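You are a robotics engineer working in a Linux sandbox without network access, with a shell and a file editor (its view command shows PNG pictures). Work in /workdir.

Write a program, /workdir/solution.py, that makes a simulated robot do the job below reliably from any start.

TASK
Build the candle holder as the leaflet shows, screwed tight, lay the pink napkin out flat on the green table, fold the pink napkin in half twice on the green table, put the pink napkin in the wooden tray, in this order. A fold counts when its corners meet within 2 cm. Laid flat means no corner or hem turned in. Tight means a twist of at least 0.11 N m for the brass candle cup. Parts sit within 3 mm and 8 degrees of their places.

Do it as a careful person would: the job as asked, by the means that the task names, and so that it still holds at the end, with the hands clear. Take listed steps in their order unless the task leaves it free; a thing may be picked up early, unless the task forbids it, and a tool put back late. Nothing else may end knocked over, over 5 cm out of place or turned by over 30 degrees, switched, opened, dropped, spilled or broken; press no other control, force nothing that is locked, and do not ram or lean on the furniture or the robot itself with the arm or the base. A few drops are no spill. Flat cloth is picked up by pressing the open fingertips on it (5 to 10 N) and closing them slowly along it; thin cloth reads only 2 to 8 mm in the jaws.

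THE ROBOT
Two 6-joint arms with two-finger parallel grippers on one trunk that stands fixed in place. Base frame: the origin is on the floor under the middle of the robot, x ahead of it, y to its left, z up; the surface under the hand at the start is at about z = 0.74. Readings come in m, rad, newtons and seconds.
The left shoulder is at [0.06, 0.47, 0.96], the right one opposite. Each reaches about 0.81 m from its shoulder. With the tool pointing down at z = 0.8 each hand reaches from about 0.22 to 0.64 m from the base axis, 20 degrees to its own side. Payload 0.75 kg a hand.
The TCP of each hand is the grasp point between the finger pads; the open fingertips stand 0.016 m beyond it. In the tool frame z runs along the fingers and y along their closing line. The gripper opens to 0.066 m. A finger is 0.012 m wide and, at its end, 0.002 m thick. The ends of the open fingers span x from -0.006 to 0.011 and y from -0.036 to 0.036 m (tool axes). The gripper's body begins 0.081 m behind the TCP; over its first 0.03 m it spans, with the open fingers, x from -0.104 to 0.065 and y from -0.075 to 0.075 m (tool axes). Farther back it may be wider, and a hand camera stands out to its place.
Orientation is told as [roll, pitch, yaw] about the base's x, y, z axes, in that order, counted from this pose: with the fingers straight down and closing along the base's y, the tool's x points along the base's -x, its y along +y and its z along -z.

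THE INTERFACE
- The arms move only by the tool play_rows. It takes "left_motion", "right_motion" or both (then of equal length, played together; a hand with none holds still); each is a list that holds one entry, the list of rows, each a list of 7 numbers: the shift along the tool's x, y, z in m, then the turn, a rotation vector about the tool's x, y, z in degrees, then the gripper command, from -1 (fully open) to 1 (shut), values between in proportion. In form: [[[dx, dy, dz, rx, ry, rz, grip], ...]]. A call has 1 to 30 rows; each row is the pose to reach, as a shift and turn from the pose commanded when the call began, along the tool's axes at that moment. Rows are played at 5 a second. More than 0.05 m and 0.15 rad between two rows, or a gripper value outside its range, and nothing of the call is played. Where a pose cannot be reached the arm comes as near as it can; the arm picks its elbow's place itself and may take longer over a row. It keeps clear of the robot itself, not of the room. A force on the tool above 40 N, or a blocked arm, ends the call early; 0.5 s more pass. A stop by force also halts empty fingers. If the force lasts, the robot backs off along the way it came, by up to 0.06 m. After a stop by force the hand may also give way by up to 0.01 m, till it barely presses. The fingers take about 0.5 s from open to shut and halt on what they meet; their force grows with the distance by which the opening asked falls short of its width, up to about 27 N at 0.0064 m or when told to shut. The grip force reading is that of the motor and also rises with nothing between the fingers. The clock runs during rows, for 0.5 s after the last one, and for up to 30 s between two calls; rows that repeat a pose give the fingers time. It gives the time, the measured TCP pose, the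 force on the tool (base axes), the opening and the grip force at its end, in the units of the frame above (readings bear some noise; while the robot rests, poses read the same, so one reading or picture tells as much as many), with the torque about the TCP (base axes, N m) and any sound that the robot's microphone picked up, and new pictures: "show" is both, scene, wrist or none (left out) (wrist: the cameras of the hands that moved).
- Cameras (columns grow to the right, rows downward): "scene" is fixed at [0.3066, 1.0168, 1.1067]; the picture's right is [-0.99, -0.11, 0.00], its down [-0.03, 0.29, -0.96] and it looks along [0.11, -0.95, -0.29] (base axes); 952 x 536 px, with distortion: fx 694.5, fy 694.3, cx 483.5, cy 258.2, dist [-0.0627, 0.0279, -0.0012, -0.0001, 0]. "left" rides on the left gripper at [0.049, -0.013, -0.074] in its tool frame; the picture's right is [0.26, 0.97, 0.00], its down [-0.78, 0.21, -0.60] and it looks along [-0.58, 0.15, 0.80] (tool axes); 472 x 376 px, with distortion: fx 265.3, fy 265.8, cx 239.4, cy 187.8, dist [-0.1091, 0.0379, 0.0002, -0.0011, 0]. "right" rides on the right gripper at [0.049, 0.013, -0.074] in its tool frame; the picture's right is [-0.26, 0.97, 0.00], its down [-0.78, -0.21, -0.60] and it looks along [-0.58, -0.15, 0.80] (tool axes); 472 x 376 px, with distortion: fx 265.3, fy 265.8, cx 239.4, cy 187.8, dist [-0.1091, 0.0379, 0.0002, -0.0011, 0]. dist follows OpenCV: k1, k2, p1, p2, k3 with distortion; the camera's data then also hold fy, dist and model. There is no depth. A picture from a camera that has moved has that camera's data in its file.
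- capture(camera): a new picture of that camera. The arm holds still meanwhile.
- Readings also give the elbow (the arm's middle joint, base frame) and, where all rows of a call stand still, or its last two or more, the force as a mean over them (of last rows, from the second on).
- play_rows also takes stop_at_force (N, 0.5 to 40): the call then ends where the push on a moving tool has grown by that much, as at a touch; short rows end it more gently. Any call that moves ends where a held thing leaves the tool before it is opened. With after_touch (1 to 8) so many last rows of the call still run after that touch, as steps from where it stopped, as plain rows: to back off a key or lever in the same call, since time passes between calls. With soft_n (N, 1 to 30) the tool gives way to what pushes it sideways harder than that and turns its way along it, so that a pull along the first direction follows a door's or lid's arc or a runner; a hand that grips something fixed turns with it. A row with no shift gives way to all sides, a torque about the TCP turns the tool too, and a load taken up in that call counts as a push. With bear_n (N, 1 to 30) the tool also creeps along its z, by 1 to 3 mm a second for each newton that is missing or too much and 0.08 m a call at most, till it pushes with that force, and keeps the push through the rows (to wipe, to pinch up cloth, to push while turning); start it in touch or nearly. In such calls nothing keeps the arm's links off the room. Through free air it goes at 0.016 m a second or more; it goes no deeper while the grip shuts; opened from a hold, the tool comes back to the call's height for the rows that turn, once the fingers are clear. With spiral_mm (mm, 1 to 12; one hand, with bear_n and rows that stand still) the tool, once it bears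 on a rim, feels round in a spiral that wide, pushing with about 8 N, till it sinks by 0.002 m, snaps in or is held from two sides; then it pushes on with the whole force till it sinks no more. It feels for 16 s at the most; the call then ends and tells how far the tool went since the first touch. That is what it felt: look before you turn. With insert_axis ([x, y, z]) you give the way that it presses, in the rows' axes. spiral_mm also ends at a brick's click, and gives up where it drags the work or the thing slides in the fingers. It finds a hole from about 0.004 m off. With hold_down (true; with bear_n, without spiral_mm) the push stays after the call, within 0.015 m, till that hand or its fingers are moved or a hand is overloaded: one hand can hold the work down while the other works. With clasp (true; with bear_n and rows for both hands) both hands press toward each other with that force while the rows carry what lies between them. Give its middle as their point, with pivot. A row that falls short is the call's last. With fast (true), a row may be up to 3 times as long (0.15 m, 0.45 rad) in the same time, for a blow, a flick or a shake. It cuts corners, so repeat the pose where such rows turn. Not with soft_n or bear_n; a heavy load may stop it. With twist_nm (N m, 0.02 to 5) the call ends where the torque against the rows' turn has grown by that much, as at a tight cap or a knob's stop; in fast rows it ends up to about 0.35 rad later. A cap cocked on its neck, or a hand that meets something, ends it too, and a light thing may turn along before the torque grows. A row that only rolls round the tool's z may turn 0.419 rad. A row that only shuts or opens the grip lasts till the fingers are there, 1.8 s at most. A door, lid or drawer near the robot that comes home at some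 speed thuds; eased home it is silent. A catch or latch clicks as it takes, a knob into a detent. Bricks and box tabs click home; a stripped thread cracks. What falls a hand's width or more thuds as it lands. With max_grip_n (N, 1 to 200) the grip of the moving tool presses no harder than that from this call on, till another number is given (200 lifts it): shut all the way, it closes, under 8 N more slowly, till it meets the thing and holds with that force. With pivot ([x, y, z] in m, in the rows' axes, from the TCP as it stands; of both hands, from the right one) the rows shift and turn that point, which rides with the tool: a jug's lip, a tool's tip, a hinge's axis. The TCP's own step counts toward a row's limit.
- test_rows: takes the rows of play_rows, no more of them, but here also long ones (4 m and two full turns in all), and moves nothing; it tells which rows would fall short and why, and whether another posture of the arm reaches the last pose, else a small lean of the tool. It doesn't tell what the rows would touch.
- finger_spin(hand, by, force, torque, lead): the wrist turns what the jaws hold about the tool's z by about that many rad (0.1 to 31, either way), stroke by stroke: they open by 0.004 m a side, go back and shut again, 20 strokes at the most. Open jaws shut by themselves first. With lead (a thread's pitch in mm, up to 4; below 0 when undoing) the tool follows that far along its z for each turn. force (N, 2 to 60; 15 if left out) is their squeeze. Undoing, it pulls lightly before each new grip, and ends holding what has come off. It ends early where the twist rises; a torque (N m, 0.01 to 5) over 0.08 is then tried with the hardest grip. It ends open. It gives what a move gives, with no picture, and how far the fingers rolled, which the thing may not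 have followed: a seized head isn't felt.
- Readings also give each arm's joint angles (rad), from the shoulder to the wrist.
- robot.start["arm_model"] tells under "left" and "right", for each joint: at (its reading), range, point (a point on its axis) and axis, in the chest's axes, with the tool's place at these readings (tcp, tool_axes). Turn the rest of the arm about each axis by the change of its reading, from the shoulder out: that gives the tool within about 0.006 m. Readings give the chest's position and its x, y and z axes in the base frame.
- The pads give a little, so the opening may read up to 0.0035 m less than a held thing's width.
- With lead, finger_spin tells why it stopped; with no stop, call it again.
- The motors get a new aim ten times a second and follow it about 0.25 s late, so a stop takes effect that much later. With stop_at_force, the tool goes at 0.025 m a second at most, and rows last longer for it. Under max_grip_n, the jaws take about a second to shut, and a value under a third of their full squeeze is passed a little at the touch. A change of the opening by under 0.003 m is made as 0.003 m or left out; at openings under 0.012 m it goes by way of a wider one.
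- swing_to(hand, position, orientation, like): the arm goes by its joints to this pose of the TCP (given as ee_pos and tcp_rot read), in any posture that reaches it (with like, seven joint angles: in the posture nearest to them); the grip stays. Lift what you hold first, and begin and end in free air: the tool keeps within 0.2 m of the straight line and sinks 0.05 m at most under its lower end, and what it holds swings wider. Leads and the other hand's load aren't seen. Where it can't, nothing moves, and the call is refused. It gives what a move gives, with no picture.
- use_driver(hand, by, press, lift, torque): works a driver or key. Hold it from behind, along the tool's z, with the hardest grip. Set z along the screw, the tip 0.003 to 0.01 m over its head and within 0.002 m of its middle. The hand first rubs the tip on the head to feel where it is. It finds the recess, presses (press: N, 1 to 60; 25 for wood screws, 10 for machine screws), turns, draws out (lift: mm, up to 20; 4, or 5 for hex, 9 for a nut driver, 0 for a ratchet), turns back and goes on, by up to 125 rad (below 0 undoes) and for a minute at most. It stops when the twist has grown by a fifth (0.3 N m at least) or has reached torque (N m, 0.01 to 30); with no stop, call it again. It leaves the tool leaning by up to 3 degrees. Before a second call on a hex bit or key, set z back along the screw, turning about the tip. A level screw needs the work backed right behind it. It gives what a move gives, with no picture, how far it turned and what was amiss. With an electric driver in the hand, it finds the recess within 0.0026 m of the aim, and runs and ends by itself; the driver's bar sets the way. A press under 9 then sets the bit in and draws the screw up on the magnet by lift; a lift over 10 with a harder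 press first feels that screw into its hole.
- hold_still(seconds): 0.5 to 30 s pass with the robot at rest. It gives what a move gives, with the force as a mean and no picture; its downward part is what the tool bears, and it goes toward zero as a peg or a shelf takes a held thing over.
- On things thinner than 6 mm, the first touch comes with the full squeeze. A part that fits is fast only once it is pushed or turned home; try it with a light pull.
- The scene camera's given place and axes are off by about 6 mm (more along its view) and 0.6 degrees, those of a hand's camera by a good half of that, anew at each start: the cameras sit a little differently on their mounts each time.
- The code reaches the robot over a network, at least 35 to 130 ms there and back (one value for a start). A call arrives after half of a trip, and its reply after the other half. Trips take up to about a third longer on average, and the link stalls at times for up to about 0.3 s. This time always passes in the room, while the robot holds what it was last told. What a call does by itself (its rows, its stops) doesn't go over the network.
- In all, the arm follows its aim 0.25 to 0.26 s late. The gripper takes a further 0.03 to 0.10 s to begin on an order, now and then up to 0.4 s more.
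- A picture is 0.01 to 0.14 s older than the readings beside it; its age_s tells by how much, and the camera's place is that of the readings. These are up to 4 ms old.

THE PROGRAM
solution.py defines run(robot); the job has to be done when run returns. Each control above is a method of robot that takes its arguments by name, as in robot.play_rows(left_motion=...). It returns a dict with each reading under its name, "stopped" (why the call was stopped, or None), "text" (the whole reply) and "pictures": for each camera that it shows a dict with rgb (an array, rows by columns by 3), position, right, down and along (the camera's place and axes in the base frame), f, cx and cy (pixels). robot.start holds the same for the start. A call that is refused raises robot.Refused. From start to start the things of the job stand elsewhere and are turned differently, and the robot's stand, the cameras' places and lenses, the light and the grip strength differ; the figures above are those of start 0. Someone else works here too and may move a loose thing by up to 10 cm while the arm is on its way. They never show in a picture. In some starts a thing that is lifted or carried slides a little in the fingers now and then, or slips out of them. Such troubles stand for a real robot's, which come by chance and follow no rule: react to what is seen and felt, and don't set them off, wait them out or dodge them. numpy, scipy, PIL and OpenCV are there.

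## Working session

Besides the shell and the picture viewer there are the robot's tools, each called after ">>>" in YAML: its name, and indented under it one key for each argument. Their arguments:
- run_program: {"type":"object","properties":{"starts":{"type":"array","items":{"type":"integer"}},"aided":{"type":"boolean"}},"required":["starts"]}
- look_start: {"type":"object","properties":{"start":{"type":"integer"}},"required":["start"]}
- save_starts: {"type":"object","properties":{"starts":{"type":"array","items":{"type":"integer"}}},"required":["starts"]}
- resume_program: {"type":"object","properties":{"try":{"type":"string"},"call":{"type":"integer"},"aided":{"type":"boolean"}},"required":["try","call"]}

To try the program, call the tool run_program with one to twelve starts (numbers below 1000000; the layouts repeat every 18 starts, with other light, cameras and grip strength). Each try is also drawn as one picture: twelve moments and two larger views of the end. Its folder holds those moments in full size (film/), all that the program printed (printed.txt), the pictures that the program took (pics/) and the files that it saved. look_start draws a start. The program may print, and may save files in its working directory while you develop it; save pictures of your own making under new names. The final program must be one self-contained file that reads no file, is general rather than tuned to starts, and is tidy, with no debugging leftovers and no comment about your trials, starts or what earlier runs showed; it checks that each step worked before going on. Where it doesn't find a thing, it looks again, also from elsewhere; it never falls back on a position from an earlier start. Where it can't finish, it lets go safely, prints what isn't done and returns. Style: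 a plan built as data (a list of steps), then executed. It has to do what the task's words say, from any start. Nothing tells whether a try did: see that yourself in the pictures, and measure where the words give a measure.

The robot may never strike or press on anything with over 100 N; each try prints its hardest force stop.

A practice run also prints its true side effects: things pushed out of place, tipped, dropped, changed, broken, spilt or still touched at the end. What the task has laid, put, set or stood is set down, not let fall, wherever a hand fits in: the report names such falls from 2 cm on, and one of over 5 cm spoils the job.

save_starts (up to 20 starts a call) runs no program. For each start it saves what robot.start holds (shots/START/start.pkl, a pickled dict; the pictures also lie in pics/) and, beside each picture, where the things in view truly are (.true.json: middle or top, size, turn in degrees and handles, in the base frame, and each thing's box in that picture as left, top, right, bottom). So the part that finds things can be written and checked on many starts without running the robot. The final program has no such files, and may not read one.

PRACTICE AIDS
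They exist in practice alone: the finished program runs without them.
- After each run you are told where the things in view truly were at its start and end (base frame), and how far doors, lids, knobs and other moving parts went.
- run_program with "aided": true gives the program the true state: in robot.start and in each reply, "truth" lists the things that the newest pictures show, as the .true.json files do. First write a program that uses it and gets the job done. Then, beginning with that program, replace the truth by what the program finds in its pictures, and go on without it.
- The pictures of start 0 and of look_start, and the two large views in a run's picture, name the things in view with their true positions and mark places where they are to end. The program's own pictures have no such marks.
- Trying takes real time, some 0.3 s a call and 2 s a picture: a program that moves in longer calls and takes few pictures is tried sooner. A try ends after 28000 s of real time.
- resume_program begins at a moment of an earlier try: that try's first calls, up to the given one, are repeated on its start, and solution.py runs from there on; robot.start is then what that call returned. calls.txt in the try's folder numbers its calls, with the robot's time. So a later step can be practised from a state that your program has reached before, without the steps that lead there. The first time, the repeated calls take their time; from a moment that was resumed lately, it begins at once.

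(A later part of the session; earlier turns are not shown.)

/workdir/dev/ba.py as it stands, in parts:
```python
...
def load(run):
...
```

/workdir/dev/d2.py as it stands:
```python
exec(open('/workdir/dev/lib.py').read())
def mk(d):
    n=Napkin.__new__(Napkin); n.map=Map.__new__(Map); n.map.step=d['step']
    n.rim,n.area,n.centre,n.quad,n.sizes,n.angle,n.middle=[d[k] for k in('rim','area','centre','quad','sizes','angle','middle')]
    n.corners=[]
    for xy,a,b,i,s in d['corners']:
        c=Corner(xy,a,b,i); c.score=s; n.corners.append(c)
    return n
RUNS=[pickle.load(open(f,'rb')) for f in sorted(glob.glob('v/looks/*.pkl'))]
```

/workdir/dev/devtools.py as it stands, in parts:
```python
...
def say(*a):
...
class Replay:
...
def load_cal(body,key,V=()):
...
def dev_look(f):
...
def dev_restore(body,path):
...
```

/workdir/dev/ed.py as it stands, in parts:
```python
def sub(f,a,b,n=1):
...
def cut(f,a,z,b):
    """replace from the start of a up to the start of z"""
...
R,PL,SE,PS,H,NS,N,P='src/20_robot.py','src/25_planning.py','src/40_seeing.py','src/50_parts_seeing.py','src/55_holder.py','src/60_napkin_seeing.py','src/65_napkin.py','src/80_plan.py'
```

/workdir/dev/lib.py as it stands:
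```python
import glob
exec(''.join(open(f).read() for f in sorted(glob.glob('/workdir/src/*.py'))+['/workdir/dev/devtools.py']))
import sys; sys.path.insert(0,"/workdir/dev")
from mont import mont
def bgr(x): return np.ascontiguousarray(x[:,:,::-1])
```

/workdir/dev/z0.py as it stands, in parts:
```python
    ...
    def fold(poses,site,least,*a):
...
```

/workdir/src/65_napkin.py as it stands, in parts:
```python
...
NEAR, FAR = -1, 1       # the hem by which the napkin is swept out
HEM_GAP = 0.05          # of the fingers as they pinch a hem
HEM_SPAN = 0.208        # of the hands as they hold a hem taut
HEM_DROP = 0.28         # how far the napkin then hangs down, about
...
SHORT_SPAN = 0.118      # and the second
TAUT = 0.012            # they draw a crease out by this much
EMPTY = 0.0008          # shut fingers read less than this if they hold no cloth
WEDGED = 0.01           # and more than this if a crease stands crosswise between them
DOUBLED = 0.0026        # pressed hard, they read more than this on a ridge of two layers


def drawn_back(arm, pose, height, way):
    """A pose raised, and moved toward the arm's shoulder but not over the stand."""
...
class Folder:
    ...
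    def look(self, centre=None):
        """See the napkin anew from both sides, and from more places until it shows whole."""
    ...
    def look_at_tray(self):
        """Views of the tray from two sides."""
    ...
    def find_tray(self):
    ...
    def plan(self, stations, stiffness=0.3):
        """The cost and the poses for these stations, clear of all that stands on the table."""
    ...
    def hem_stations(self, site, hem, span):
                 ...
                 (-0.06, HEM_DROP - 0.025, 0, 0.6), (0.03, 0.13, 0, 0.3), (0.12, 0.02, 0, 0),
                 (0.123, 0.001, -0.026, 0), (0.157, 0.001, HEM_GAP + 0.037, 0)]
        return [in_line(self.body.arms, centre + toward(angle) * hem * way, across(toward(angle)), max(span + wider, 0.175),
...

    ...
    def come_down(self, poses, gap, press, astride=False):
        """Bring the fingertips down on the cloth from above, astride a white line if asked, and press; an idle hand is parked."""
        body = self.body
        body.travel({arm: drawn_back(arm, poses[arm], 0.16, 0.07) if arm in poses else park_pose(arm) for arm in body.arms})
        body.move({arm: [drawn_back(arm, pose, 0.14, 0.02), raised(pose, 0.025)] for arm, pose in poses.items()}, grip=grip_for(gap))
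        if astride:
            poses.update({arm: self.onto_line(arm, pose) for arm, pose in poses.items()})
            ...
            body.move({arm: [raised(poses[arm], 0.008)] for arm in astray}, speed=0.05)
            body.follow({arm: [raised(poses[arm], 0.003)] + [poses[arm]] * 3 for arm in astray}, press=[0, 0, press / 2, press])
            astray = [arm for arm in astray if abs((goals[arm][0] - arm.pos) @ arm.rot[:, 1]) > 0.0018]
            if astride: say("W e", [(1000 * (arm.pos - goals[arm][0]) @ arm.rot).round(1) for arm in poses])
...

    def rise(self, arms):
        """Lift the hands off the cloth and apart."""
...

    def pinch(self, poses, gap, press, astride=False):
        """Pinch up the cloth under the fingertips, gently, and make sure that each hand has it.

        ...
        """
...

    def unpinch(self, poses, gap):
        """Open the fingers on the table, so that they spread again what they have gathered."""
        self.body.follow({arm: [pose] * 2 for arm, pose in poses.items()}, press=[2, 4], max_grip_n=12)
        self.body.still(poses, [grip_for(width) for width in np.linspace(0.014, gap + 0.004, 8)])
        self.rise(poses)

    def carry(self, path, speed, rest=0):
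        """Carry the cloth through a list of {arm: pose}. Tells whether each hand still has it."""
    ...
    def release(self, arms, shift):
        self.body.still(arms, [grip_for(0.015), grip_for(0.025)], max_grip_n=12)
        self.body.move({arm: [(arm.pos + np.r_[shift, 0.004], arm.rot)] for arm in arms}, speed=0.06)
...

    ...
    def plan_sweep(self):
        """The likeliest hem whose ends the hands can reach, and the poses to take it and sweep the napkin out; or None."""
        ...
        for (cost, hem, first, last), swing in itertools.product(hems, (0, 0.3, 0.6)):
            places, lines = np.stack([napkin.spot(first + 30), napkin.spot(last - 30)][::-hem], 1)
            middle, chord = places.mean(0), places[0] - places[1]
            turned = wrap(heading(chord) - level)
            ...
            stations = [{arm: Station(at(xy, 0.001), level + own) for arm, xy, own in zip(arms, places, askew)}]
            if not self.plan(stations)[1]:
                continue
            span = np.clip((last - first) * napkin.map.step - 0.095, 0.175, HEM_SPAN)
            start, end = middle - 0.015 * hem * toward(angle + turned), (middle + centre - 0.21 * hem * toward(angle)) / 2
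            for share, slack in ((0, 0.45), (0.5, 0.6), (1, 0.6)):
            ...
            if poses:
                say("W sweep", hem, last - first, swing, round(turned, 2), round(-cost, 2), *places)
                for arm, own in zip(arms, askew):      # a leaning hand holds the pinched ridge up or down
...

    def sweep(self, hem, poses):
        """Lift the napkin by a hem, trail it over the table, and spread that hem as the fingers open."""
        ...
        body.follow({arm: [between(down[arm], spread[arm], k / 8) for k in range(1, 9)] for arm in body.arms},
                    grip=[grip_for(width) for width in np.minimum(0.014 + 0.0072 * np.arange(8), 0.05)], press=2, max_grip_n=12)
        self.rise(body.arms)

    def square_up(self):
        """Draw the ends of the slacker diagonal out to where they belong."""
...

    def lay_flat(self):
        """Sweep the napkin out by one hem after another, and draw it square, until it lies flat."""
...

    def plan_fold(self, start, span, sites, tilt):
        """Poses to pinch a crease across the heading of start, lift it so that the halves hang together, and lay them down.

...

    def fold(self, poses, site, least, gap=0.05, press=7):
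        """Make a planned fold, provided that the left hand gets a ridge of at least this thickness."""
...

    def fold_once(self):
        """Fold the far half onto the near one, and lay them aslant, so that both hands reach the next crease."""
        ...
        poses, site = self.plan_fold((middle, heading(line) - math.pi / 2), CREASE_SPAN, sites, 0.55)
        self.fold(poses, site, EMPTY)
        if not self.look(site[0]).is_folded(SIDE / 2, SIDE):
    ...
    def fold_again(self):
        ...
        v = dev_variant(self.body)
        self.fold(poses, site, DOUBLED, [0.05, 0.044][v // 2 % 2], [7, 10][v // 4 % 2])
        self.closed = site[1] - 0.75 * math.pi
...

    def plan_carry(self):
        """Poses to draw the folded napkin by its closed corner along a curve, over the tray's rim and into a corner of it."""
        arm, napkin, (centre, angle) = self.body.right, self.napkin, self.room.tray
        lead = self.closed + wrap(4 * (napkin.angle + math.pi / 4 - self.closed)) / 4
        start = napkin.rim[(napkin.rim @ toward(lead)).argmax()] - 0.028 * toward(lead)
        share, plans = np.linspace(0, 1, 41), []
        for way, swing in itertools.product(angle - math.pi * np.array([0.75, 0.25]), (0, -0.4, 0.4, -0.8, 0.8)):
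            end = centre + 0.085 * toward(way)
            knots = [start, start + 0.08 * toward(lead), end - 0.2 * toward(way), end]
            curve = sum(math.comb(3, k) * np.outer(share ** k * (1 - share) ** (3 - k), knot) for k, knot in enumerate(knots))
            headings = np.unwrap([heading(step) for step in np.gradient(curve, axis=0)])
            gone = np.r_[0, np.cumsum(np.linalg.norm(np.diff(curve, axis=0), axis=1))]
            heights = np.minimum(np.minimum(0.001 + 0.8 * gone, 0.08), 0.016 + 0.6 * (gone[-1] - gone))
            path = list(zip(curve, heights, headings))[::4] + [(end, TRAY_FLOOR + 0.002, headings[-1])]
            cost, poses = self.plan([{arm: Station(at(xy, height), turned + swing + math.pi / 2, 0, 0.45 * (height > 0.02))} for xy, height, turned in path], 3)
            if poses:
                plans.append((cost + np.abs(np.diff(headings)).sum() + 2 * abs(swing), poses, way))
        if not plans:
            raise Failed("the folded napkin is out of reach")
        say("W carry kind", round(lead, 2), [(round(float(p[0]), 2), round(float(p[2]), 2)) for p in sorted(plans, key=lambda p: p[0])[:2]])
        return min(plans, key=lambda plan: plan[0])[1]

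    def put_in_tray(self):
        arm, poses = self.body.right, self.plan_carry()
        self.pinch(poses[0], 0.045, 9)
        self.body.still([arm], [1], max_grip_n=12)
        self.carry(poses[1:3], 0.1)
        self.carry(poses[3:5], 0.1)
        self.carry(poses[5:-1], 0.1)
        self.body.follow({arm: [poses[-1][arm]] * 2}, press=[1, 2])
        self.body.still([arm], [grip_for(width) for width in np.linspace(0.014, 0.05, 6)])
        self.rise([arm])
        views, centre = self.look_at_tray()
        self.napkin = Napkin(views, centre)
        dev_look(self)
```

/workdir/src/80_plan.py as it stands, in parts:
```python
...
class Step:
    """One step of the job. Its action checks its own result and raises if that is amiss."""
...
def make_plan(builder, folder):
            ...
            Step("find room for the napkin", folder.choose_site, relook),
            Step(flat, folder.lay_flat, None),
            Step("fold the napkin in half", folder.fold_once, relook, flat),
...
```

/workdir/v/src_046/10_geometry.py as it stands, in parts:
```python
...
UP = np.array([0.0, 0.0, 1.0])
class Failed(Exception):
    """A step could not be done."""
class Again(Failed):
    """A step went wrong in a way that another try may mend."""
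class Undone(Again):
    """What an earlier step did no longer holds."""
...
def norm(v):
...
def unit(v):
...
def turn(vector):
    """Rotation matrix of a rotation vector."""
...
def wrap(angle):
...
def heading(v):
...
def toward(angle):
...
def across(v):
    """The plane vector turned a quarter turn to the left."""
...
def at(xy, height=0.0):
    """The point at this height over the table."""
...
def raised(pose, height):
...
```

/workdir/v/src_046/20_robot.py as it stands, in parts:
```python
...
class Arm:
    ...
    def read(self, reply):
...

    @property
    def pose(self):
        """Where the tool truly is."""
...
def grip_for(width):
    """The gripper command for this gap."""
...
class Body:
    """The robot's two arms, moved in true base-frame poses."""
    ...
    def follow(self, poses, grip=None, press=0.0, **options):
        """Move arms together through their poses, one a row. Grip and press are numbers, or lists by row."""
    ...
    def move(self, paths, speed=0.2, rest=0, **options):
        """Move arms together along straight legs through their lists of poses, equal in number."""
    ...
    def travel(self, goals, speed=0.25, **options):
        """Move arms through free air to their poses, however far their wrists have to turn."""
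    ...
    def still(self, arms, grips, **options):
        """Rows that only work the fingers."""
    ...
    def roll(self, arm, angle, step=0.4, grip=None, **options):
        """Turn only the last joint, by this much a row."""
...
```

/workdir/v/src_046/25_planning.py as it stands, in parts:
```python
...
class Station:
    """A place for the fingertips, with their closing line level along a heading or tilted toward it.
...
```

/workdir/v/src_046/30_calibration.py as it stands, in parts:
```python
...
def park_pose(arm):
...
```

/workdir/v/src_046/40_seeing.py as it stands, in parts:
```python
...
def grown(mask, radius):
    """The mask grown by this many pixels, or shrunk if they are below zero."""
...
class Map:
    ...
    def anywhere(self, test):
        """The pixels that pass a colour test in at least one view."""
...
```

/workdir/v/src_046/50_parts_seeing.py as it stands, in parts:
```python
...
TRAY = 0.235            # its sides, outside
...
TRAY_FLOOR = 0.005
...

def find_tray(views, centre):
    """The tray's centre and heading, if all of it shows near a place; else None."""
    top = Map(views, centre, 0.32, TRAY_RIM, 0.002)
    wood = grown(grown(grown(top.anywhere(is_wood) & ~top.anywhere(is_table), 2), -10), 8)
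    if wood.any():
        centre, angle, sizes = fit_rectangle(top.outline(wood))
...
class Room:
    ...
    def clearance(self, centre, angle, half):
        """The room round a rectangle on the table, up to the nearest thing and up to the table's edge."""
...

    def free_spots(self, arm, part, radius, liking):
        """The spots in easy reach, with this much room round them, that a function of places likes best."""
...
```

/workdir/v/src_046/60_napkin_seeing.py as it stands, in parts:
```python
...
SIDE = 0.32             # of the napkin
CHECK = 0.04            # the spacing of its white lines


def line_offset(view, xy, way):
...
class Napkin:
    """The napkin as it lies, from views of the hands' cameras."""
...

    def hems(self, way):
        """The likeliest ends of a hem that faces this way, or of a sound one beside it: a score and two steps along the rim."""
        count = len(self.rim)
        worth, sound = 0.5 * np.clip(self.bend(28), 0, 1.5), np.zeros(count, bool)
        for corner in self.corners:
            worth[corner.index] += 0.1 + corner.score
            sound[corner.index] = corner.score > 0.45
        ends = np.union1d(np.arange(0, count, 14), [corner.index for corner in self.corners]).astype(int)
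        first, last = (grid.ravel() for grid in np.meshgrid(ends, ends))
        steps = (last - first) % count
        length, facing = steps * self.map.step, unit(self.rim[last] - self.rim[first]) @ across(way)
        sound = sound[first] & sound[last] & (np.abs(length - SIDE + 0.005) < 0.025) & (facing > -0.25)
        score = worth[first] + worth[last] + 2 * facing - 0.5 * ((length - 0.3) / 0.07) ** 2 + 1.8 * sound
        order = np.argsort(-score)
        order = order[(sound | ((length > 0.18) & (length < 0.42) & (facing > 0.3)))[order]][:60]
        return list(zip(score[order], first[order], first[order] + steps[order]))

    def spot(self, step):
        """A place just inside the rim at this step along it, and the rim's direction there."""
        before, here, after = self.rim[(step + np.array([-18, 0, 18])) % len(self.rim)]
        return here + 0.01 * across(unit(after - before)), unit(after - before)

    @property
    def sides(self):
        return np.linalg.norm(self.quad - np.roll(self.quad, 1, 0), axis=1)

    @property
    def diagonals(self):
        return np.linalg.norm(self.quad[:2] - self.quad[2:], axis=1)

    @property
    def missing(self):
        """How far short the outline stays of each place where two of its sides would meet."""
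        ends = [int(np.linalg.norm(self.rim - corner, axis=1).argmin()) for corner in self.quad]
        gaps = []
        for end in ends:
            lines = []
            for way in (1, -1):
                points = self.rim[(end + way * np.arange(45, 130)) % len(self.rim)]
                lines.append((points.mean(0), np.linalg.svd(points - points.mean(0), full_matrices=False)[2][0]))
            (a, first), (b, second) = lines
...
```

```bash
cd /workdir; for s in 40 29 1; do echo == $s; sed -n '/W STEP put the napkin/,$p' runs/047_start$s/dev.txt | grep -E '^W (pinch|carried|down)|max_grip' | cut -c1-200; done; cat dev/t8.py
```

```text
== 40
  [106] t=199.3 rt=673 play_rows {'max_grip_n': 12} r:9 [0.3769, 0.0268, 0.7641] F[-8.7, -13.2, 1.8] Tz-0.03 w0.0129 stopped in row 9 (right hand): the held thing left the tool; the commanded pose is 
  [107] t=201.1 rt=687 play_rows {'max_grip_n': 8} r:3 [0.3773, 0.0272, 0.7632] F[4.2, 4.3, 0.7] Tz0.01 w0.0 
  [109] t=203.7 rt=710 play_rows {'max_grip_n': 4} r:3 [0.3735, 0.0245, 0.764] F[1.9, 3.1, -3.5] Tz0.11 w0.0 
W pinch [17] [0.0129] [0.0]
  [110] t=204.7 rt=717 play_rows {'max_grip_n': 12} r:2 [0.3737, 0.0247, 0.7626] F[8.4, 10.4, 6.9] Tz0.13 w0.0 
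  [121] t=226.2 rt=820 play_rows {'max_grip_n': 12} r:9 [0.3705, 0.048, 0.7616] F[-0.6, -0.2, 18.3] Tz-0.05 w0.0147 
  [122] t=227.3 rt=826 play_rows {'max_grip_n': 8} r:3 [0.3707, 0.0479, 0.7616] F[0.4, 0.6, 18.7] Tz0.16 w0.0131 
  [124] t=229.9 rt=835 play_rows {'max_grip_n': 4} r:3 [0.3721, 0.0509, 0.7638] F[4.8, 6.8, -2.1] Tz0.04 w0.012 
W pinch [17] [0.0147] [0.012]
  [125] t=231.2 rt=839 play_rows {'max_grip_n': 12} r:1 [0.372, 0.0507, 0.7639] F[4.0, 6.9, -1.9] Tz0.03 w0.011 
W carried [0.0028] [[499, 68, 1], [498, 68, 5], [499, 69, 4], [503, 62, 3]]
W carried [0.0028] [[438, 92, 1], [438, 91, 5], [438, 92, 4], [445, 91, 3]]
W carried [0.0028] [[463, -184, 6], [465, -185, 9], [465, -186, 9], [467, -180, 8]]
== 29
  [117] t=215.5 rt=721 play_rows {'max_grip_n': 12} r:9 [0.3624, 0.0445, 0.7585] F[0.4, 1.6, 12.6] Tz0.04 w0.0123 
  [119] t=219.8 rt=764 play_rows {'max_grip_n': 4} r:3 [0.3628, 0.0425, 0.7617] F[4.8, 10.4, -1.1] Tz-0.1 w0.0027 
W pinch [13] [0.0123] [0.0027]
  [120] t=221.1 rt=772 play_rows {'max_grip_n': 12} r:1 [0.363, 0.0427, 0.7619] F[4.7, 10.5, 0.5] Tz-0.12 w0.0024 
W carried [0.0021] [[507, 66, 1], [494, 56, 5], [507, 51, 8], [509, 65, 2]]
W carried [0.0021] [[416, 62, 1], [413, 47, 6], [426, 50, 8], [418, 62, 2]]
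W carried [0.0021] [[379, -253, 6], [389, -263, 11], [393, -251, 15], [380, -253, 7]]
== 1
  [127] t=228.6 rt=786 play_rows {'max_grip_n': 12} r:9 [0.3518, 0.045, 0.7572] F[1.7, 2.9, 2.7] Tz0.01 w0.0138 stopped in row 9 (right hand): the held thing left the tool; the commanded pose is now t
  [129] t=231.8 rt=802 play_rows {'max_grip_n': 4} r:3 [0.3535, 0.0421, 0.7589] F[9.8, 17.4, -0.1] Tz0.09 w0.003 
W pinch [17] [0.0138] [0.003]
  [130] t=233.1 rt=808 play_rows {'max_grip_n': 12} r:1 [0.3531, 0.0407, 0.7593] F[-3.5, -6.1, -0.7] Tz0.07 w0.0027 
W carried [0.0027] [[504, 66, 1], [482, 68, 3], [494, 47, 4], [510, 70, 5]]
W carried [0.0027] [[431, 78, 1], [414, 62, 3], [437, 52, 4], [433, 84, 5]]
W carried [0.0027] [[428, -218, 32], [440, -244, 10], [453, -226, 17], [426, -218, 37]]
"""hand pictures by call number: run n..."""
exec(open('/workdir/dev/lib.py').read())
L,b,V=logged_views('runs/'+sys.argv[1]); ns=[int(a) for a in sys.argv[3:]]
if not ns: print([(v.n,v.cam[0]) for v in V])
else:
    vs=[v for v in V if v.n in ns]; cv2.imwrite('v/a.png',mont([bgr(v.rgb) for v in vs],int(sys.argv[2]),min(1,1420/472/int(sys.argv[2])),[f'{v.n}{v.cam[0]}' for v in vs]))
```

```bash
cd /workdir; python3 - <<'EOF'
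import cv2,numpy as np
ims=[cv2.imread(f'runs/047_start{s}/nap{n:03d}.png')[150:450,150:450] for s,n in((1,118),(40,97),(29,108),(1,145),(40,140),(29,135))]
ims=[cv2.resize(i,None,fx=1.55,fy=1.55,interpolation=cv2.INTER_CUBIC) for i in ims]
cv2.imwrite('v/a.png',np.vstack([np.hstack(ims[:3]),np.hstack(ims[3:])]))
EOF
```

```text
(no output)
```

View /workdir/v/a.png

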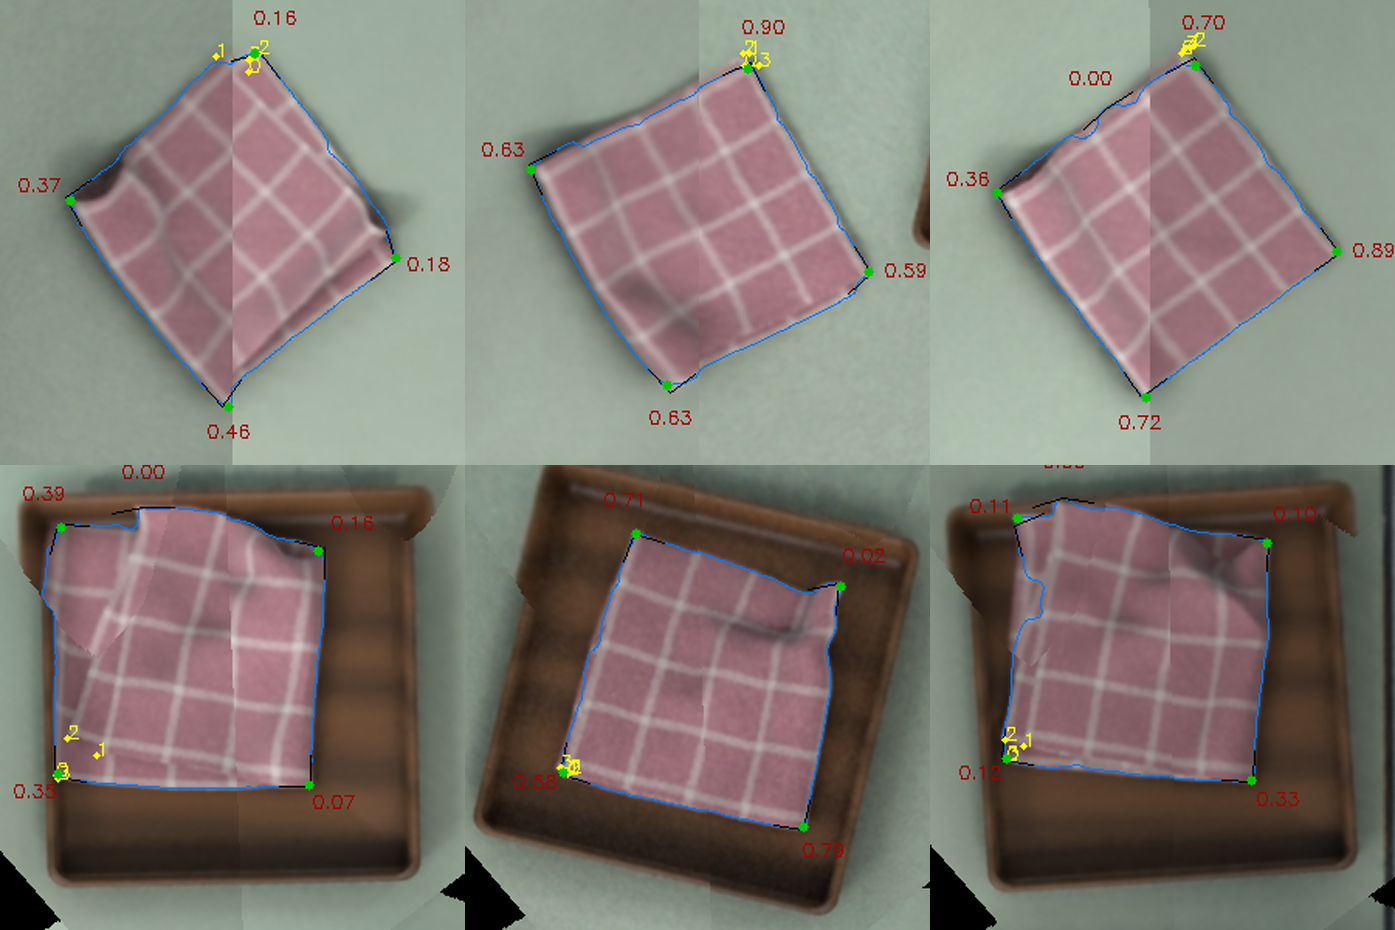

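```bash
cd /workdir; cp -r src v/src_047; cat > dev/e1.py <<'EOF'
exec(open('/workdir/dev/ed.py').read())
# ---- seeing
cut(NS,'    def hems(self, way):','    @property\n    def sides','''    def hems(self, way):
        """The likeliest ends of a hem that faces this way, or of a sound one beside it: a score and two steps along the rim."""
        count = len(self.rim)
        worth, sound = 0.5 * np.clip(self.bend(28), 0, 1.5), np.zeros(count, bool)
        for corner in self.corners:
            worth[corner.index] += 0.1 + corner.score
            sound[corner.index] = corner.score > 0.45
        ends = np.union1d(np.arange(0, count, 14), [corner.index for corner in self.corners]).astype(int)
        first, last = (grid.ravel() for grid in np.meshgrid(ends, ends))
        steps = (last - first) % count
        length, facing = steps * self.map.step, unit(self.rim[last] - self.rim[first]) @ across(way)
        sound = sound[first] & sound[last] & (np.abs(length - SIDE + 0.005) < 0.025)
        score = worth[first] + worth[last] + 2 * facing - 0.5 * ((length - 0.3) / 0.07) ** 2 + 1.8 * sound
        spread = self.area > 0.72 * SIDE ** 2
        if spread:      # what is turned in comes out best if it trails, so the hem should run between the short sides
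            longer = self.sides - (np.roll(self.sides, 1) + np.roll(self.sides, -1)) / 2
            apart = (self.rim[first] + self.rim[last])[:, None] - self.quad - np.roll(self.quad, 1, 0)
            score += np.clip(longer / 0.009, -4, 2.5)[np.linalg.norm(apart, axis=2).argmin(1)]
        order = np.argsort(-score)
        order = order[((length > 0.18) & (length < 0.42) & (facing > np.where(sound | spread, -0.25, 0.3)))[order]][:90]
        return list(zip(score[order], first[order], first[order] + steps[order]))

    def depth(self, xy):
        """How far inside the rim a place lies."""
        return cv2.pointPolygonTest(self.rim.astype(np.float32), tuple(xy), True)

    def spot(self, end, way):
        """Going this way along the rim from a hem's end, the first place where both open fingers stand well on the cloth.

        Returns how far that is, the place, and the rim's direction there.
        """
        for steps in range(31, 56, 3):
            before, here, after = self.rim[(end + way * steps + np.array([-18, 0, 18])) % len(self.rim)]
            line = unit(after - before)
            place = here + 0.012 * across(line)
            if min(self.depth(place + side * HEM_GAP / 2 * line) for side in (1, -1)) > 0.007:
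                break
        return steps * self.map.step, place, line

''')
sub(NS,'''CHECK = 0.04            # the spacing of its white lines
''','''CHECK = 0.04            # the spacing of its white lines
HEM_GAP = 0.05          # of the fingers as they pinch a hem
''')
sub(N,'''HEM_GAP = 0.05          # of the fingers as they pinch a hem
HEM_SPAN = 0.208 ''','''HEM_SPAN = 0.204 ''')
# ---- tray
sub(PS,'''def find_tray(views, centre):
    """The tray's centre and heading, if all of it shows near a place; else None."""''','''def find_tray(views, centre, colours=(is_wood,)):
    """The tray's centre and heading, if all of it shows in these colours near a place; else None."""''')
sub(PS,'''    wood = grown(grown(grown(top.anywhere(is_wood) & ~top.anywhere(is_table), 2), -10), 8)
''','''    wood = np.any([top.anywhere(colour) for colour in colours], 0) & ~top.anywhere(is_table)
    wood = grown(grown(grown(wood, 2), -10), 8)
''')
sub(PS,'''    def free_spots(''','''    def within_tray(self, places):
        """How far inside the tray's outline these places stay."""
        return TRAY / 2 - np.abs((places - self.tray[0]) @ turn(UP * self.tray[1])[:2, :2]).max()

    def floor_at(self, xy, closing):
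        """The height of the table or the tray's floor under open fingers, or None if something is in their way."""
        if self.tray and self.within_tray(xy + np.outer([-0.027, 0.027], toward(closing))) > 0.018:
            return TRAY_FLOOR
        return 0.0 if min(self.clearance(xy, closing, (0.027, 0.007))) > 0.003 else None

    def free_spots(''')
# ---- moving
sub(N,'''        body.travel({arm: drawn_back(arm, poses[arm], 0.16, 0.07) if arm in poses else park_pose(arm) for arm in body.arms})
        body.move({arm: [drawn_back(arm, pose, 0.14, 0.02), raised(pose, 0.025)] for arm, pose in poses.items()}, grip=grip_for(gap))
''','''        body.travel({arm: drawn_back(arm, poses[arm], 0.16, 0.07) if arm in poses else park_pose(arm) for arm in body.arms},
                    grip=grip_for(gap), max_grip_n=200)
        body.move({arm: [drawn_back(arm, pose, 0.14, 0.02), raised(pose, 0.025)] for arm, pose in poses.items()})
''')
sub(N,'''            body.follow({arm: [raised(poses[arm], 0.003)] + [poses[arm]] * 3 for arm in astray}, press=[0, 0, press / 2, press])
''','''            if body.follow({arm: [raised(poses[arm], 0.003)] + [poses[arm]] * 3 for arm in astray}, press=[0, 0, press / 2, press]):
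                self.rise(poses)
                raise Again("a hand has come down on something")
''')
cut(N,'    def pinch(self','    def unpinch','''    def pinch(self, poses, gap, press, deep=False, astride=False):
        """Pinch up the cloth under the fingertips, and make sure that each hand has it.

        For a deep pinch the fingers stop pressing before they shut, so that they also get the layer beneath.
        They squeeze hard only on what is thin, since a bunch would tangle.
        """
        body = self.body
        self.come_down(poses, gap, press, astride)
        f = [round(arm.force[2]) for arm in poses]
        body.still(poses, [grip_for(width) for width in np.linspace(gap, gap - 0.036, 10)[1:]])
        w0 = [arm.width for arm in poses]
        if not deep:
            body.still(poses, [1, 1, 1], max_grip_n=10)
        body.follow({arm: [pose, pose, raised(pose, 0.002), raised(pose, 0.004)] for arm, pose in poses.items()}, press=[press / 2, press / 4, 0, 0])
        if deep:
            body.still(poses, [1, 1, 1], max_grip_n=4)
        w1 = [arm.width for arm in poses]
        body.still(poses, [1, 1], max_grip_n=200 if max(arm.width for arm in poses) < BUNCH else 10)
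        say("W pinch", f, w0, w1, [arm.width for arm in poses])
        if min(arm.width for arm in poses) < EMPTY:
            self.unpinch(poses, gap)
            raise Again("the fingers have not got the napkin")

''')
sub(N,'''WEDGED = 0.01           # and more than this if a crease stands crosswise between them
DOUBLED = 0.0026        # pressed hard, they read more than this on a ridge of two layers
''','''DOUBLED = 0.0026        # more than this on a ridge of two layers
BUNCH = 0.007           # and more than this if a crease stands crosswise between them
''')
sub(N,'''press=[2, 4], max_grip_n=12)
        self.body.still(poses, [grip_for(width) for width in np.linspace(0.014, gap + 0.004, 8)])''','''press=[2, 4])
        self.body.still(poses, [grip_for(width) for width in np.linspace(0.014, gap + 0.004, 8)], max_grip_n=200)''')
sub(N,'''grip_for(0.025)], max_grip_n=12)''','''grip_for(0.025)], max_grip_n=200)''')
sub(N,'''press=2, max_grip_n=12)''','''press=2, max_grip_n=200)''')
sub(N,'''(0.157, 0.001, HEM_GAP + 0.037, 0)''','''(0.157, 0.001, HEM_GAP + 0.041, 0)''')
sub(N,'''            places, lines = np.stack([napkin.spot(first + 30), napkin.spot(last - 30)][::-hem], 1)
''','''            margins, places, lines = map(np.array, zip(*[napkin.spot(first, 1), napkin.spot(last, -1)][::-hem]))
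''')
sub(N,'''            if not self.plan(stations)[1]:
                continue
            span = np.clip((last - first) * napkin.map.step - 0.095, 0.175, HEM_SPAN)
''','''            if any(self.room.floor_at(xy, level + own) != 0 for xy, own in zip(places, askew)) or not self.plan(stations)[1]:
                continue
            span = np.clip(min((last - first) * napkin.map.step + 0.013, SIDE) - margins.sum() - HEM_GAP, 0.175, HEM_SPAN)
''')
sub(N,'round(-cost, 2), *places)','round(-cost, 2), (1000 * margins).round().astype(int).tolist(), *places)')
cut(N,'    def lay_flat(self','    def plan_fold','''    def fetch(self):
        """Pinch the napkin with one hand, wherever that can be done, and trail it onto its site."""
        napkin, centre = self.napkin, self.site[0]
        places = napkin.map.xy[::12, ::12][grown(napkin.mask, -20)[::12, ::12]]
        way = unit(centre - napkin.centre)
        for xy, closing in itertools.product(places[np.argsort(-places @ way)], np.arange(4) * math.pi / 4):
            floor = self.room.floor_at(xy, closing)
            if floor is None:
                continue
            path = [(xy, floor + 0.001, 0), ((xy + centre) / 2, 0.2, 0.9), (centre + 0.04 * way, 0.16, 0.9), (centre + 0.08 * way, 0.015, 0.6)]
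            poses = min((self.plan([{arm: Station(at(place, height), closing, 0, slack)} for place, height, slack in path])
                         for arm in self.body.arms), key=lambda plan: plan[0])[1]
            if poses:
                say("W fetch", xy, closing, floor)
                self.pinch(poses[0], HEM_GAP, 8)
                self.carry([{arm: raised(pose, 0.05) for arm, pose in poses[0].items()}] + poses[1:], 0.12)
                return self.release(poses[0], (0, 0))
        raise Failed("the napkin is out of reach")

    def lay_flat(self):
        """Sweep the napkin out by one hem after another, and draw it square, until it lies flat."""
        napkin = self.look()
        for _ in range(20):
            if sweep := self.plan_sweep():
                self.sweep(*sweep)
            else:
                self.fetch()
            napkin = self.look()
            for _ in range(3):
                if napkin.is_open() and napkin.missing.max() < 0.02 and not napkin.is_flat():
                    self.square_up()
                    napkin = self.look()
            if napkin.is_flat():
                return
        raise Failed("the napkin does not come to lie flat")

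''')
cut(N,'    def fold(self','    def fold_once','''    def fold(self, poses, site, layers, gap=0.05, press=7):
        """Make a planned fold of one layer or two."""
        body = self.body
        self.pinch(poses[0], gap, press, deep=True, astride=True)
        if max(arm.width for arm in body.arms) > BUNCH or (layers == 2 and body.left.width < DOUBLED):
            self.unpinch(poses[0], gap)
            raise Undone("the fingers have not got the crease")
        self.swept += [NEAR, NEAR]
        self.carry(poses[1:-2], 0.12, rest=3)
        self.carry(poses[-2:], 0.1)
        self.release(body.arms, -0.025 * toward(site[1]))

''')
sub(N,'self.fold(poses, site, EMPTY)','self.fold(poses, site, 1)')
sub(N,'self.fold(poses, site, DOUBLED, [0.05, 0.044][v // 2 % 2], [7, 10][v // 4 % 2])','self.fold(poses, site, 2, [0.05, 0.057][v % 2], [10, 7][v // 2 % 2])')
s=open('/workdir/'+N).read(); s=s[:s.index('    def plan_carry(self):')]+'''    def plan_carry(self):
        """Poses to draw the folded napkin by its closed corner along a curve and over the rim, till it lies amid the tray."""
        arm, napkin, (centre, angle) = self.body.right, self.napkin, self.room.tray
        lead = self.closed + wrap(4 * (napkin.angle + math.pi / 4 - self.closed)) / 4
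        start = napkin.rim[(napkin.rim @ toward(lead)).argmax()] - 0.028 * toward(lead)
        share, plans = np.linspace(0, 1, 41), []
        for way in np.arange(-2.8, 0.3, 0.2):
            trailing = way
            for _ in range(3):
                end = centre + 0.087 * toward(trailing)
                knots = [start, start + 0.08 * toward(lead), end - 0.2 * toward(way), end]
                curve = sum(math.comb(3, k) * np.outer(share ** k * (1 - share) ** (3 - k), knot) for k, knot in enumerate(knots))
                trailing = lead
                for step in np.diff(curve, axis=0):
                    trailing += step @ across(toward(trailing)) / TRAIL
            askew = abs(wrap(4 * (trailing - angle) + math.pi)) / 4
            headings = np.unwrap([heading(step) for step in np.gradient(curve, axis=0)])
            gone = np.r_[0, np.cumsum(np.linalg.norm(np.diff(curve, axis=0), axis=1))]
            heights = np.minimum(np.minimum(0.001 + 0.8 * gone, 0.08), 0.016 + 0.6 * (gone[-1] - gone))
            path = list(zip(curve, heights, headings))[::4] + [(end, TRAY_FLOOR + 0.002, headings[-1])]
            for swing in (0, -0.4, 0.4, -0.8, 0.8) if askew < 0.33 else ():
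                cost, poses = self.plan([{arm: Station(at(xy, height), turned + swing + math.pi / 2, 0, 0.45 * (height > 0.02))}
                                         for xy, height, turned in path], 3)
                if poses:
                    plans.append((cost + np.abs(np.diff(headings)).sum() + 2 * abs(swing) + 15 * askew ** 2, poses, way, trailing, askew, swing))
        if not plans:
            raise Undone("the folded napkin is out of reach")
        say("W carry kind", round(lead, 2), [np.round([p[0], *p[2:]], 2).tolist() for p in sorted(plans, key=lambda p: p[0])[:2]])
        return min(plans, key=lambda plan: plan[0])[1]

    def put_in_tray(self):
        arm = self.body.right
        if not self.napkin.is_folded(SIDE / 2, SIDE / 2):
            raise Undone("the napkin does not lie folded")
        poses = self.plan_carry()
        self.pinch(poses[0], 0.045, 9)
        self.carry(poses[1:3], 0.1)
        self.carry(poses[3:5], 0.1)
        self.carry(poses[5:-1], 0.1)
        self.body.follow({arm: [poses[-1][arm]] * 2}, press=[1, 2])
        self.body.still([arm], [grip_for(width) for width in np.linspace(0.014, 0.044, 6)], max_grip_n=200)
        self.rise([arm])
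        views, centre = self.look_at_tray()
        self.napkin = Napkin(views, centre)
        tray = find_tray(views, centre, (is_wood, is_cloth))
        say("W in tray", tray, self.room.tray, self.room.within_tray(self.napkin.rim))
        dev_look(self)
'''
open('/workdir/'+N,'w').write(s)
sub(N,'''TAUT = 0.012 ''','''TRAIL = 0.15            # the folded napkin follows a hand like a rod of this length
TAUT = 0.012 ''')
sub(P,'Step(flat, folder.lay_flat, None)','Step(flat, folder.lay_flat, None, tries=20)')
EOF
python3 dev/e1.py && cat dev/ed.py && cat > dev/g13.py <<'EOF'
"""tractrix check"""
exec(open('/workdir/dev/lib.py').read())
for name,start,lead,centre,way,true in (('40',(0.3705,0.048),-3.52,(0.513,-0.2683),-1.02,-1.03),('29',(0.3624,0.0445),-3.28,(0.4195,-0.3534),-0.72,-1.0),('1',(0.3518,0.045),-3.21,(0.4772,-0.3317),-0.76,-1.0)):
    start,centre=np.array(start),np.array(centre); share=np.linspace(0,1,41); end=centre+0.085*toward(way)
    knots = [start, start + 0.08 * toward(lead), end - 0.2 * toward(way), end]
    curve = sum(math.comb(3, k) * np.outer(share ** k * (1 - share) ** (3 - k), knot) for k, knot in enumerate(knots))
    out=[]
    for L in (0.08,0.1,0.12,0.15,0.2):
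        t=lead
        for step in np.diff(curve,axis=0): t+=step@across(toward(t))/L
        out.append(round(t,2))
    print(name,out,true)
EOF
python3 dev/g13.py
```

```text
def sub(f,a,b,n=1):
    s=open('/workdir/'+f).read(); assert s.count(a)>=1,(f,a); assert n!=1 or s.count(a)==1,(f,a,s.count(a)); open('/workdir/'+f,'w').write(s.replace(a,b))
def cut(f,a,z,b):
    """replace from the start of a up to the start of z"""
    s=open('/workdir/'+f).read(); i=s.index(a); j=s.index(z,i+1) if z else len(s); open('/workdir/'+f,'w').write(s[:i]+b+s[j:])
R,PL,SE,PS,H,NS,N,P='src/20_robot.py','src/25_planning.py','src/40_seeing.py','src/50_parts_seeing.py','src/55_holder.py','src/60_napkin_seeing.py','src/65_napkin.py','src/80_plan.py'
40 [np.float64(-1.03), np.float64(-1.07), np.float64(-1.13), np.float64(-1.27), np.float64(-1.56)] -1.03
29 [np.float64(-0.92), np.float64(-0.96), np.float64(-1.02), np.float64(-1.12), np.float64(-1.32)] -1.0
1 [np.float64(-0.88), np.float64(-0.92), np.float64(-0.96), np.float64(-1.06), np.float64(-1.25)] -1.0
```

```bash
cd /workdir; sed -i 's/^TRAIL = 0.15 /TRAIL = 0.11 /' src/65_napkin.py; cat > dev/d6.py <<'EOF'
exec(open('/workdir/dev/d2.py').read())
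import builtins
out=[]
def say(*a): out.append(a)
for run in RUNS[int(sys.argv[2])::2]:
    if not run or run[0]['run'][:3]<sys.argv[1]: continue
    name=run[0]['run']; key=name.split('start')[1]
    with open(f'runs/{name}/log.pkl','rb') as fh: st=pickle.load(fh)[2]
    body=Body(Replay(st)); load_cal(body,key)
    sts=sorted(glob.glob(f'runs/{name}/state*.pkl'))
    room,b,f=dev_restore(body,sts[-1][5:])
    if f.site is None: continue
    for d in run:
        n=mk(d)
        if n.is_flat(): continue
        f.napkin=n; f.swept=[NEAR if d['n']%2 else FAR]; out.clear(); t=time.time(); p=f.plan_sweep(); t=time.time()-t
        if not p: print(name,d['n'],'NONE',round(t,1)); continue
        pl=np.array(out[0][-2:]); mids=(n.quad+np.roll(n.quad,1,0))/2; h=np.linalg.norm(mids-pl.mean(0),axis=1).argmin(); s=n.sides
        adv=s-(np.roll(s,1)+np.roll(s,-1))/2
        print(name,d['n'],f'A{n.area/SIDE**2:.2f}',(1000*adv).round().astype(int),'LNRF'[h],int(1000*adv[h]),*out[0][1:-2],f'{t:.1f}s')
EOF
(python3 dev/d6.py 044 0 > v/o0.txt & python3 dev/d6.py 044 1 > v/o1.txt; wait); cat v/o0.txt v/o1.txt | awk '$3>="A0.72" || $3=="NONE"' | sort | cut -c1-120; cat v/o0.txt v/o1.txt | awk '$3<"A0.72"' | wc -l
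```

```text
044_start0 77 A0.96 [  7  17 -18  -6] N 16 -1 325 0 0.01 8.42 [31, 34] 0.2s
044_start1 105 A0.98 [ 21 -35  20  -6] R 19 -1 318 0 1.54 6.81 [31, 31] 0.2s
044_start1 117 A0.97 [ 19 -36  21  -4] R 21 -1 320 0 1.5 7.02 [31, 31] 0.2s
044_start1 138 A0.97 [ 27 -46  28  -9] R 28 -1 321 0 1.54 7.65 [31, 31] 0.2s
044_start1 150 A0.95 [ 17 -35  24  -7] R 24 -1 319 0 1.5 7.57 [31, 31] 0.2s
044_start1 162 A0.97 [ 22 -33  23 -12] R 22 -1 320 0 1.56 7.46 [31, 34] 0.2s
044_start1 174 A0.97 [ 19 -33  21  -7] R 21 -1 320 0 1.51 7.53 [31, 31] 0.2s
044_start1 186 A0.98 [ 21 -30  20 -10] R 20 -1 320 0 1.55 7.34 [31, 31] 0.2s
044_start1 207 A0.99 [ 24 -38  21  -7] R 20 -1 321 0 1.56 6.78 [31, 31] 0.2s
044_start1 219 A0.98 [ 20 -34  22  -8] R 21 -1 321 0 1.52 6.89 [31, 31] 0.2s
044_start1 241 A0.98 [ -8 -11  15   4] R 15 -1 333 0 1.55 5.41 [34, 34] 0.2s
044_start1 255 A0.95 [-10 -12  11  11] F 11 1 332 0 -0.01 5.29 [55, 31] 0.2s
044_start1 277 A0.96 [ 29 -27  34 -36] R 34 -1 330 0 1.62 6.2 [34, 34] 0.2s
044_start1 298 A0.93 [ 40 -21  33 -52] R 33 -1 332 0 1.58 7.07 [31, 34] 0.1s
044_start1 320 A0.91 [ 35 -24  36 -47] R 35 -1 338 0 1.53 4.61 [34, 34] 0.2s
044_start1 341 A0.85 [-69  -1  26  44] R 25 -1 329 0 1.39 7.19 [31, 31] 0.2s
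044_start1 69 A0.97 [ 22 -32  21 -12] R 21 -1 320 0 1.61 6.86 [34, 31] 0.2s
044_start1 81 A0.97 [ 18 -35  20  -3] R 20 -1 320 0 1.52 6.96 [31, 31] 0.2s
044_start1 93 A0.96 [ 26 -40  22  -7] R 21 -1 320 0 1.49 7.07 [31, 34] 0.2s
044_start10 101 A0.88 [  9   4  17 -30] R 16 -1 305 0.3 1.7 5.94 [34, 31] 0.2s
044_start10 122 A0.92 [  0   6 -14   8] F 8 1 317 0 0.06 7.0 [31, 31] 0.2s
044_start10 143 A0.97 [-3  1 -3  6] F 6 1 325 0 0.03 7.65 [34, 34] 0.2s
044_start10 77 A0.91 [ 28  -3  21 -45] L 27 -1 290 0 -1.68 3.82 [31, 34] 2.0s
044_start10 89 A0.90 [ 24   0  35 -58] N 0 -1 316 0 0.0 4.23 [31, 34] 0.9s
044_start11 101 A0.97 [-14   3   6   5] F 4 1 318 0 -0.06 7.41 [31, 31] 0.2s
044_start11 80 A0.77 [-12  33 -63  41] N 33 -1 296 0 0.01 7.16 [34, 31] 0.2s
044_start15 116 A0.97 [ 37  -2  23 -58] R 22 -1 320 0 1.53 7.5 [34, 31] 0.2s
044_start15 128 A0.91 [ 35  -8  22 -50] R 22 -1 311 0 1.63 7.43 [34, 31] 0.2s
044_start15 140 A0.95 [ 31  -7  21 -45] R 20 -1 320 0 1.55 7.45 [34, 31] 0.2s
044_start15 152 A0.92 [ 33  -8  21 -46] R 21 -1 314 0 1.63 7.34 [34, 31] 0.1s
044_start15 164 A0.92 [ 34  -9  21 -45] R 21 -1 313 0.3 1.68 7.25 [34, 34] 0.2s
044_start15 178 A0.91 [ 40   1  25 -66] N 0 -1 312 0 0.06 7.2 [34, 34] 0.2s
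044_start15 200 A0.91 [ 48 -29  30 -49] R 29 -1 318 0 1.41 7.46 [31, 31] 0.2s
044_start15 214 A0.90 [ 59 -34  49 -74] R 49 -1 337 0 1.41 4.92 [31, 55] 0.2s
044_start15 235 A0.86 [ 39 -36  37 -39] R 36 -1 312 0 1.51 6.41 [31, 31] 0.2s
044_start15 249 A0.86 [ 51 -50  46 -47] L 50 -1 322 0.3 -1.59 6.56 [31, 31] 0.3s
044_start15 94 A0.89 [-40  43   7 -11] N 43 -1 341 0 -0.02 6.66 [31, 34] 0.2s
044_start22 42 A0.98 [-9  8 -1  2] F 2 1 316 0 -0.01 6.67 [31, 34] 0.2s
044_start29 42 A0.96 [ 2 -9  3  4] F 4 1 317 0 0.03 7.01 [31, 34] 0.2s
044_start3 78 A0.95 [ 16 -17  -5   6] L 15 -1 317 0 -1.57 6.52 [31, 31] 0.2s
044_start33 101 A0.91 [ 14  -3   4 -16] L 14 -1 319 0 -1.49 6.02 [34, 31] 0.2s
044_start33 122 A0.97 [  5  10 -10  -5] N 10 -1 323 0 0.0 8.29 [31, 31] 0.1s
044_start33 87 A0.93 [  9   9  -3 -15] N 8 -1 323 0 0.04 7.44 [31, 34] 0.2s
044_start4 42 A0.98 [-1  5  0 -5] N 5 -1 319 0 -0.04 7.65 [31, 31] 0.2s
044_start8 108 A0.92 [-5  5 -2  2] N 4 -1 310 0 -0.04 7.45 [34, 34] 0.2s
044_start8 234 A0.99 [ -9  20 -17   6] F 5 1 316 0 0.05 7.02 [34, 31] 0.3s
044_start8 256 A0.93 [-13   0  -5  19] F 18 1 319 0 0.02 8.44 [31, 31] 0.3s
044_start8 87 A0.85 [ 13  11 -30   5] L 12 -1 317 0 -1.71 5.48 [31, 34] 0.1s
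045_start0 55 A0.92 [ 23 -14 -10   1] F 0 1 306 0 -0.07 7.06 [31, 31] 0.2s
045_start0 67 A0.89 [ 13 -18  -6  11] F 11 1 328 0 -0.07 5.82 [49, 31] 0.2s
045_start10 107 A0.88 [ 17 -44  18   8] F 8 1 322 0.3 -0.03 7.37 [34, 34] 0.2s
045_start10 128 A0.98 [ 18 -32  11   4] F 3 1 322 0 0.01 6.65 [31, 31] 0.2s
045_start10 149 A0.99 [ 20 -36  15   1] F 0 1 323 0 -0.01 7.15 [31, 34] 0.2s
045_start10 50 A0.93 [ 22  -9  26 -39] L 21 -1 308 0 -1.66 4.18 [43, 34] 0.3s
045_start10 71 A0.82 [  6  11   8 -25] N 10 -1 287 0 0.04 4.96 [31, 34] 0.2s
045_start10 85 A0.84 [ 28 -16  18 -29] L 27 -1 306 0 -0.4 3.75 [31, 31] 1.3s
045_start11 43 A0.88 [-9 -6 13  2] F 1 1 323 0 0.03 7.33 [31, 34] 0.2s
045_start11 58 A0.91 [  2  -3  15 -14] N -2 -1 324 0 -0.02 6.06 [46, 40] 0.1s
045_start29 42 A0.95 [ 3 -4 -1  2] F 1 1 315 0 0.0 6.69 [31, 34] 0.2s
045_start29 54 A0.98 [ 14 -24  11  -2] L 13 -1 323 0 -1.52 6.78 [31, 31] 0.1s
045_start29 66 A0.96 [ 13 -25  11   1] L 12 -1 325 0 -1.48 6.72 [34, 31] 0.1s
045_start3 112 A0.91 [-37  30 -13  20] F 20 1 313 0 0.03 7.92 [31, 31] 0.1s
045_start3 133 A0.94 [ 19  -4  16 -31] R 16 -1 317 0 1.65 5.98 [31, 31] 0.2s
045_start3 145 A0.94 [  8  -6  11 -13] N -5 -1 310 0 0.07 5.54 [31, 34] 0.2s
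045_start3 43 A0.96 [-6  3 -2  5] F 4 1 318 0 -0.04 7.56 [31, 34] 0.2s
045_start47 64 A0.92 [ -1   2 -19  18] F 18 1 326 0 -0.0 8.18 [31, 31] 0.2s
045_start58 42 A0.93 [-14  19   5 -11] N 18 -1 324 0 -0.04 9.04 [31, 34] 0.1s
045_start58 56 A0.92 [-8  2 12 -6] R 11 -1 313 0 1.51 6.46 [31, 31] 0.1s
045_start58 72 A0.93 [-29  21 -12  21] N 20 -1 323 0 -0.07 6.69 [34, 34] 0.1s
045_start65 42 A0.92 [  8 -15   2   5] F 4 1 315 0 -0.02 7.06 [31, 31] 0.2s
045_start65 63 A0.96 [-19   3   4  12] F 11 1 324 0 -0.02 8.38 [34, 31] 0.2s
045_start8 60 A0.91 [ 15   0 -19   4] L 14 -1 314 0 -1.68 6.28 [31, 31] 0.1s
045_start8 82 A0.97 [ 5  4 -5 -4] N 4 -1 316 0 -0.01 7.54 [31, 31] 0.1s
047_start0 55 A0.97 [ 10   9  -9 -10] F -9 1 303 0 -0.03 5.93 [31, 31] 0.3s
047_start1 42 A0.94 [-15   4   8   3] N 3 -1 310 0 -0.03 7.14 [34, 31] 0.1s
047_start10 100 A0.73 [  3 -56  15  38] R 14 -1 278 0 1.3 5.3 [31, 31] 0.5s
047_start10 122 A0.98 [-21   0  12   9] N 0 -1 301 0 -0.02 4.41 [31, 31] 0.2s
047_start10 136 A0.94 [ -5 -26  21   9] F 8 1 330 0.3 0.02 4.29 [55, 31] 0.4s
047_start10 157 A0.97 [-17   7   5   5] N 7 -1 312 0 -0.05 6.78 [31, 34] 0.2s
047_start10 171 A0.97 [  4  -2  18 -20] N -1 -1 312 0 -0.03 5.96 [34, 34] 0.2s
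047_start10 185 A0.95 [  3 -35  29   3] N -34 -1 304 0 0.67 3.47 [31, 31] 1.1s
047_start10 206 A0.97 [ 3 -9  9 -4] N -8 -1 306 0 -0.07 5.85 [31, 34] 0.3s
047_start10 50 A0.94 [ 10  15  20 -45] N 14 -1 326 0 0.02 6.35 [34, 34] 0.3s
047_start15 103 A0.82 [ 24 -40  31 -15] R 30 -1 311 0 1.5 6.79 [31, 34] 0.1s
047_start15 117 A0.84 [ 31 -37  38 -33] R 38 -1 311 0.3 1.58 4.58 [31, 31] 0.2s
047_start15 138 A0.86 [ 13 -17   8  -4] R 8 -1 303 0 1.47 6.24 [34, 31] 0.1s
047_start15 152 A0.86 [ 11 -17   8  -3] R 7 -1 301 0 1.47 5.94 [31, 31] 0.1s
047_start15 173 A0.91 [  7 -29  18   4] R 18 -1 315 0 1.5 6.65 [31, 31] 0.2s
047_start15 185 A0.87 [ 10 -28  17   1] R 17 -1 313 0 1.46 6.55 [31, 34] 0.2s
047_start15 201 A0.87 [  9 -18   1   8] F 7 1 329 0 -0.01 5.45 [43, 34] 0.2s
047_start15 70 A0.76 [ 63 -48  14 -29] N -48 -1 301 0.3 -0.76 4.05 [31, 31] 0.2s
047_start15 91 A0.90 [ 30 -38  30 -22] R 29 -1 315 0.3 1.63 6.6 [31, 34] 0.2s
047_start29 42 A0.97 [ 5 -5 -5  5] F 4 1 317 0 -0.0 7.04 [31, 31] 0.2s
047_start51 107 A0.91 [ 22 -27  19 -14] R 19 -1 311 0 1.53 6.45 [31, 31] 0.1s
047_start51 160 A0.78 [  3 -22   1  17] F 17 1 300 0 0.08 5.45 [31, 55] 0.1s
047_start51 182 A0.83 [ 60 -78  60 -42] L 60 -1 318 0 -1.58 7.35 [34, 31] 0.1s
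047_start51 197 A0.81 [ 70 -79  65 -57] L 70 -1 322 0 -1.57 6.84 [31, 31] 0.1s
047_start51 70 A0.92 [ 16 -26  16  -6] R 15 -1 313 0 1.53 6.6 [34, 31] 0.1s
047_start69 148 A0.96 [  7  -6  11 -12] N -5 -1 307 0.3 -0.08 6.22 [31, 31] 0.2s
77
```

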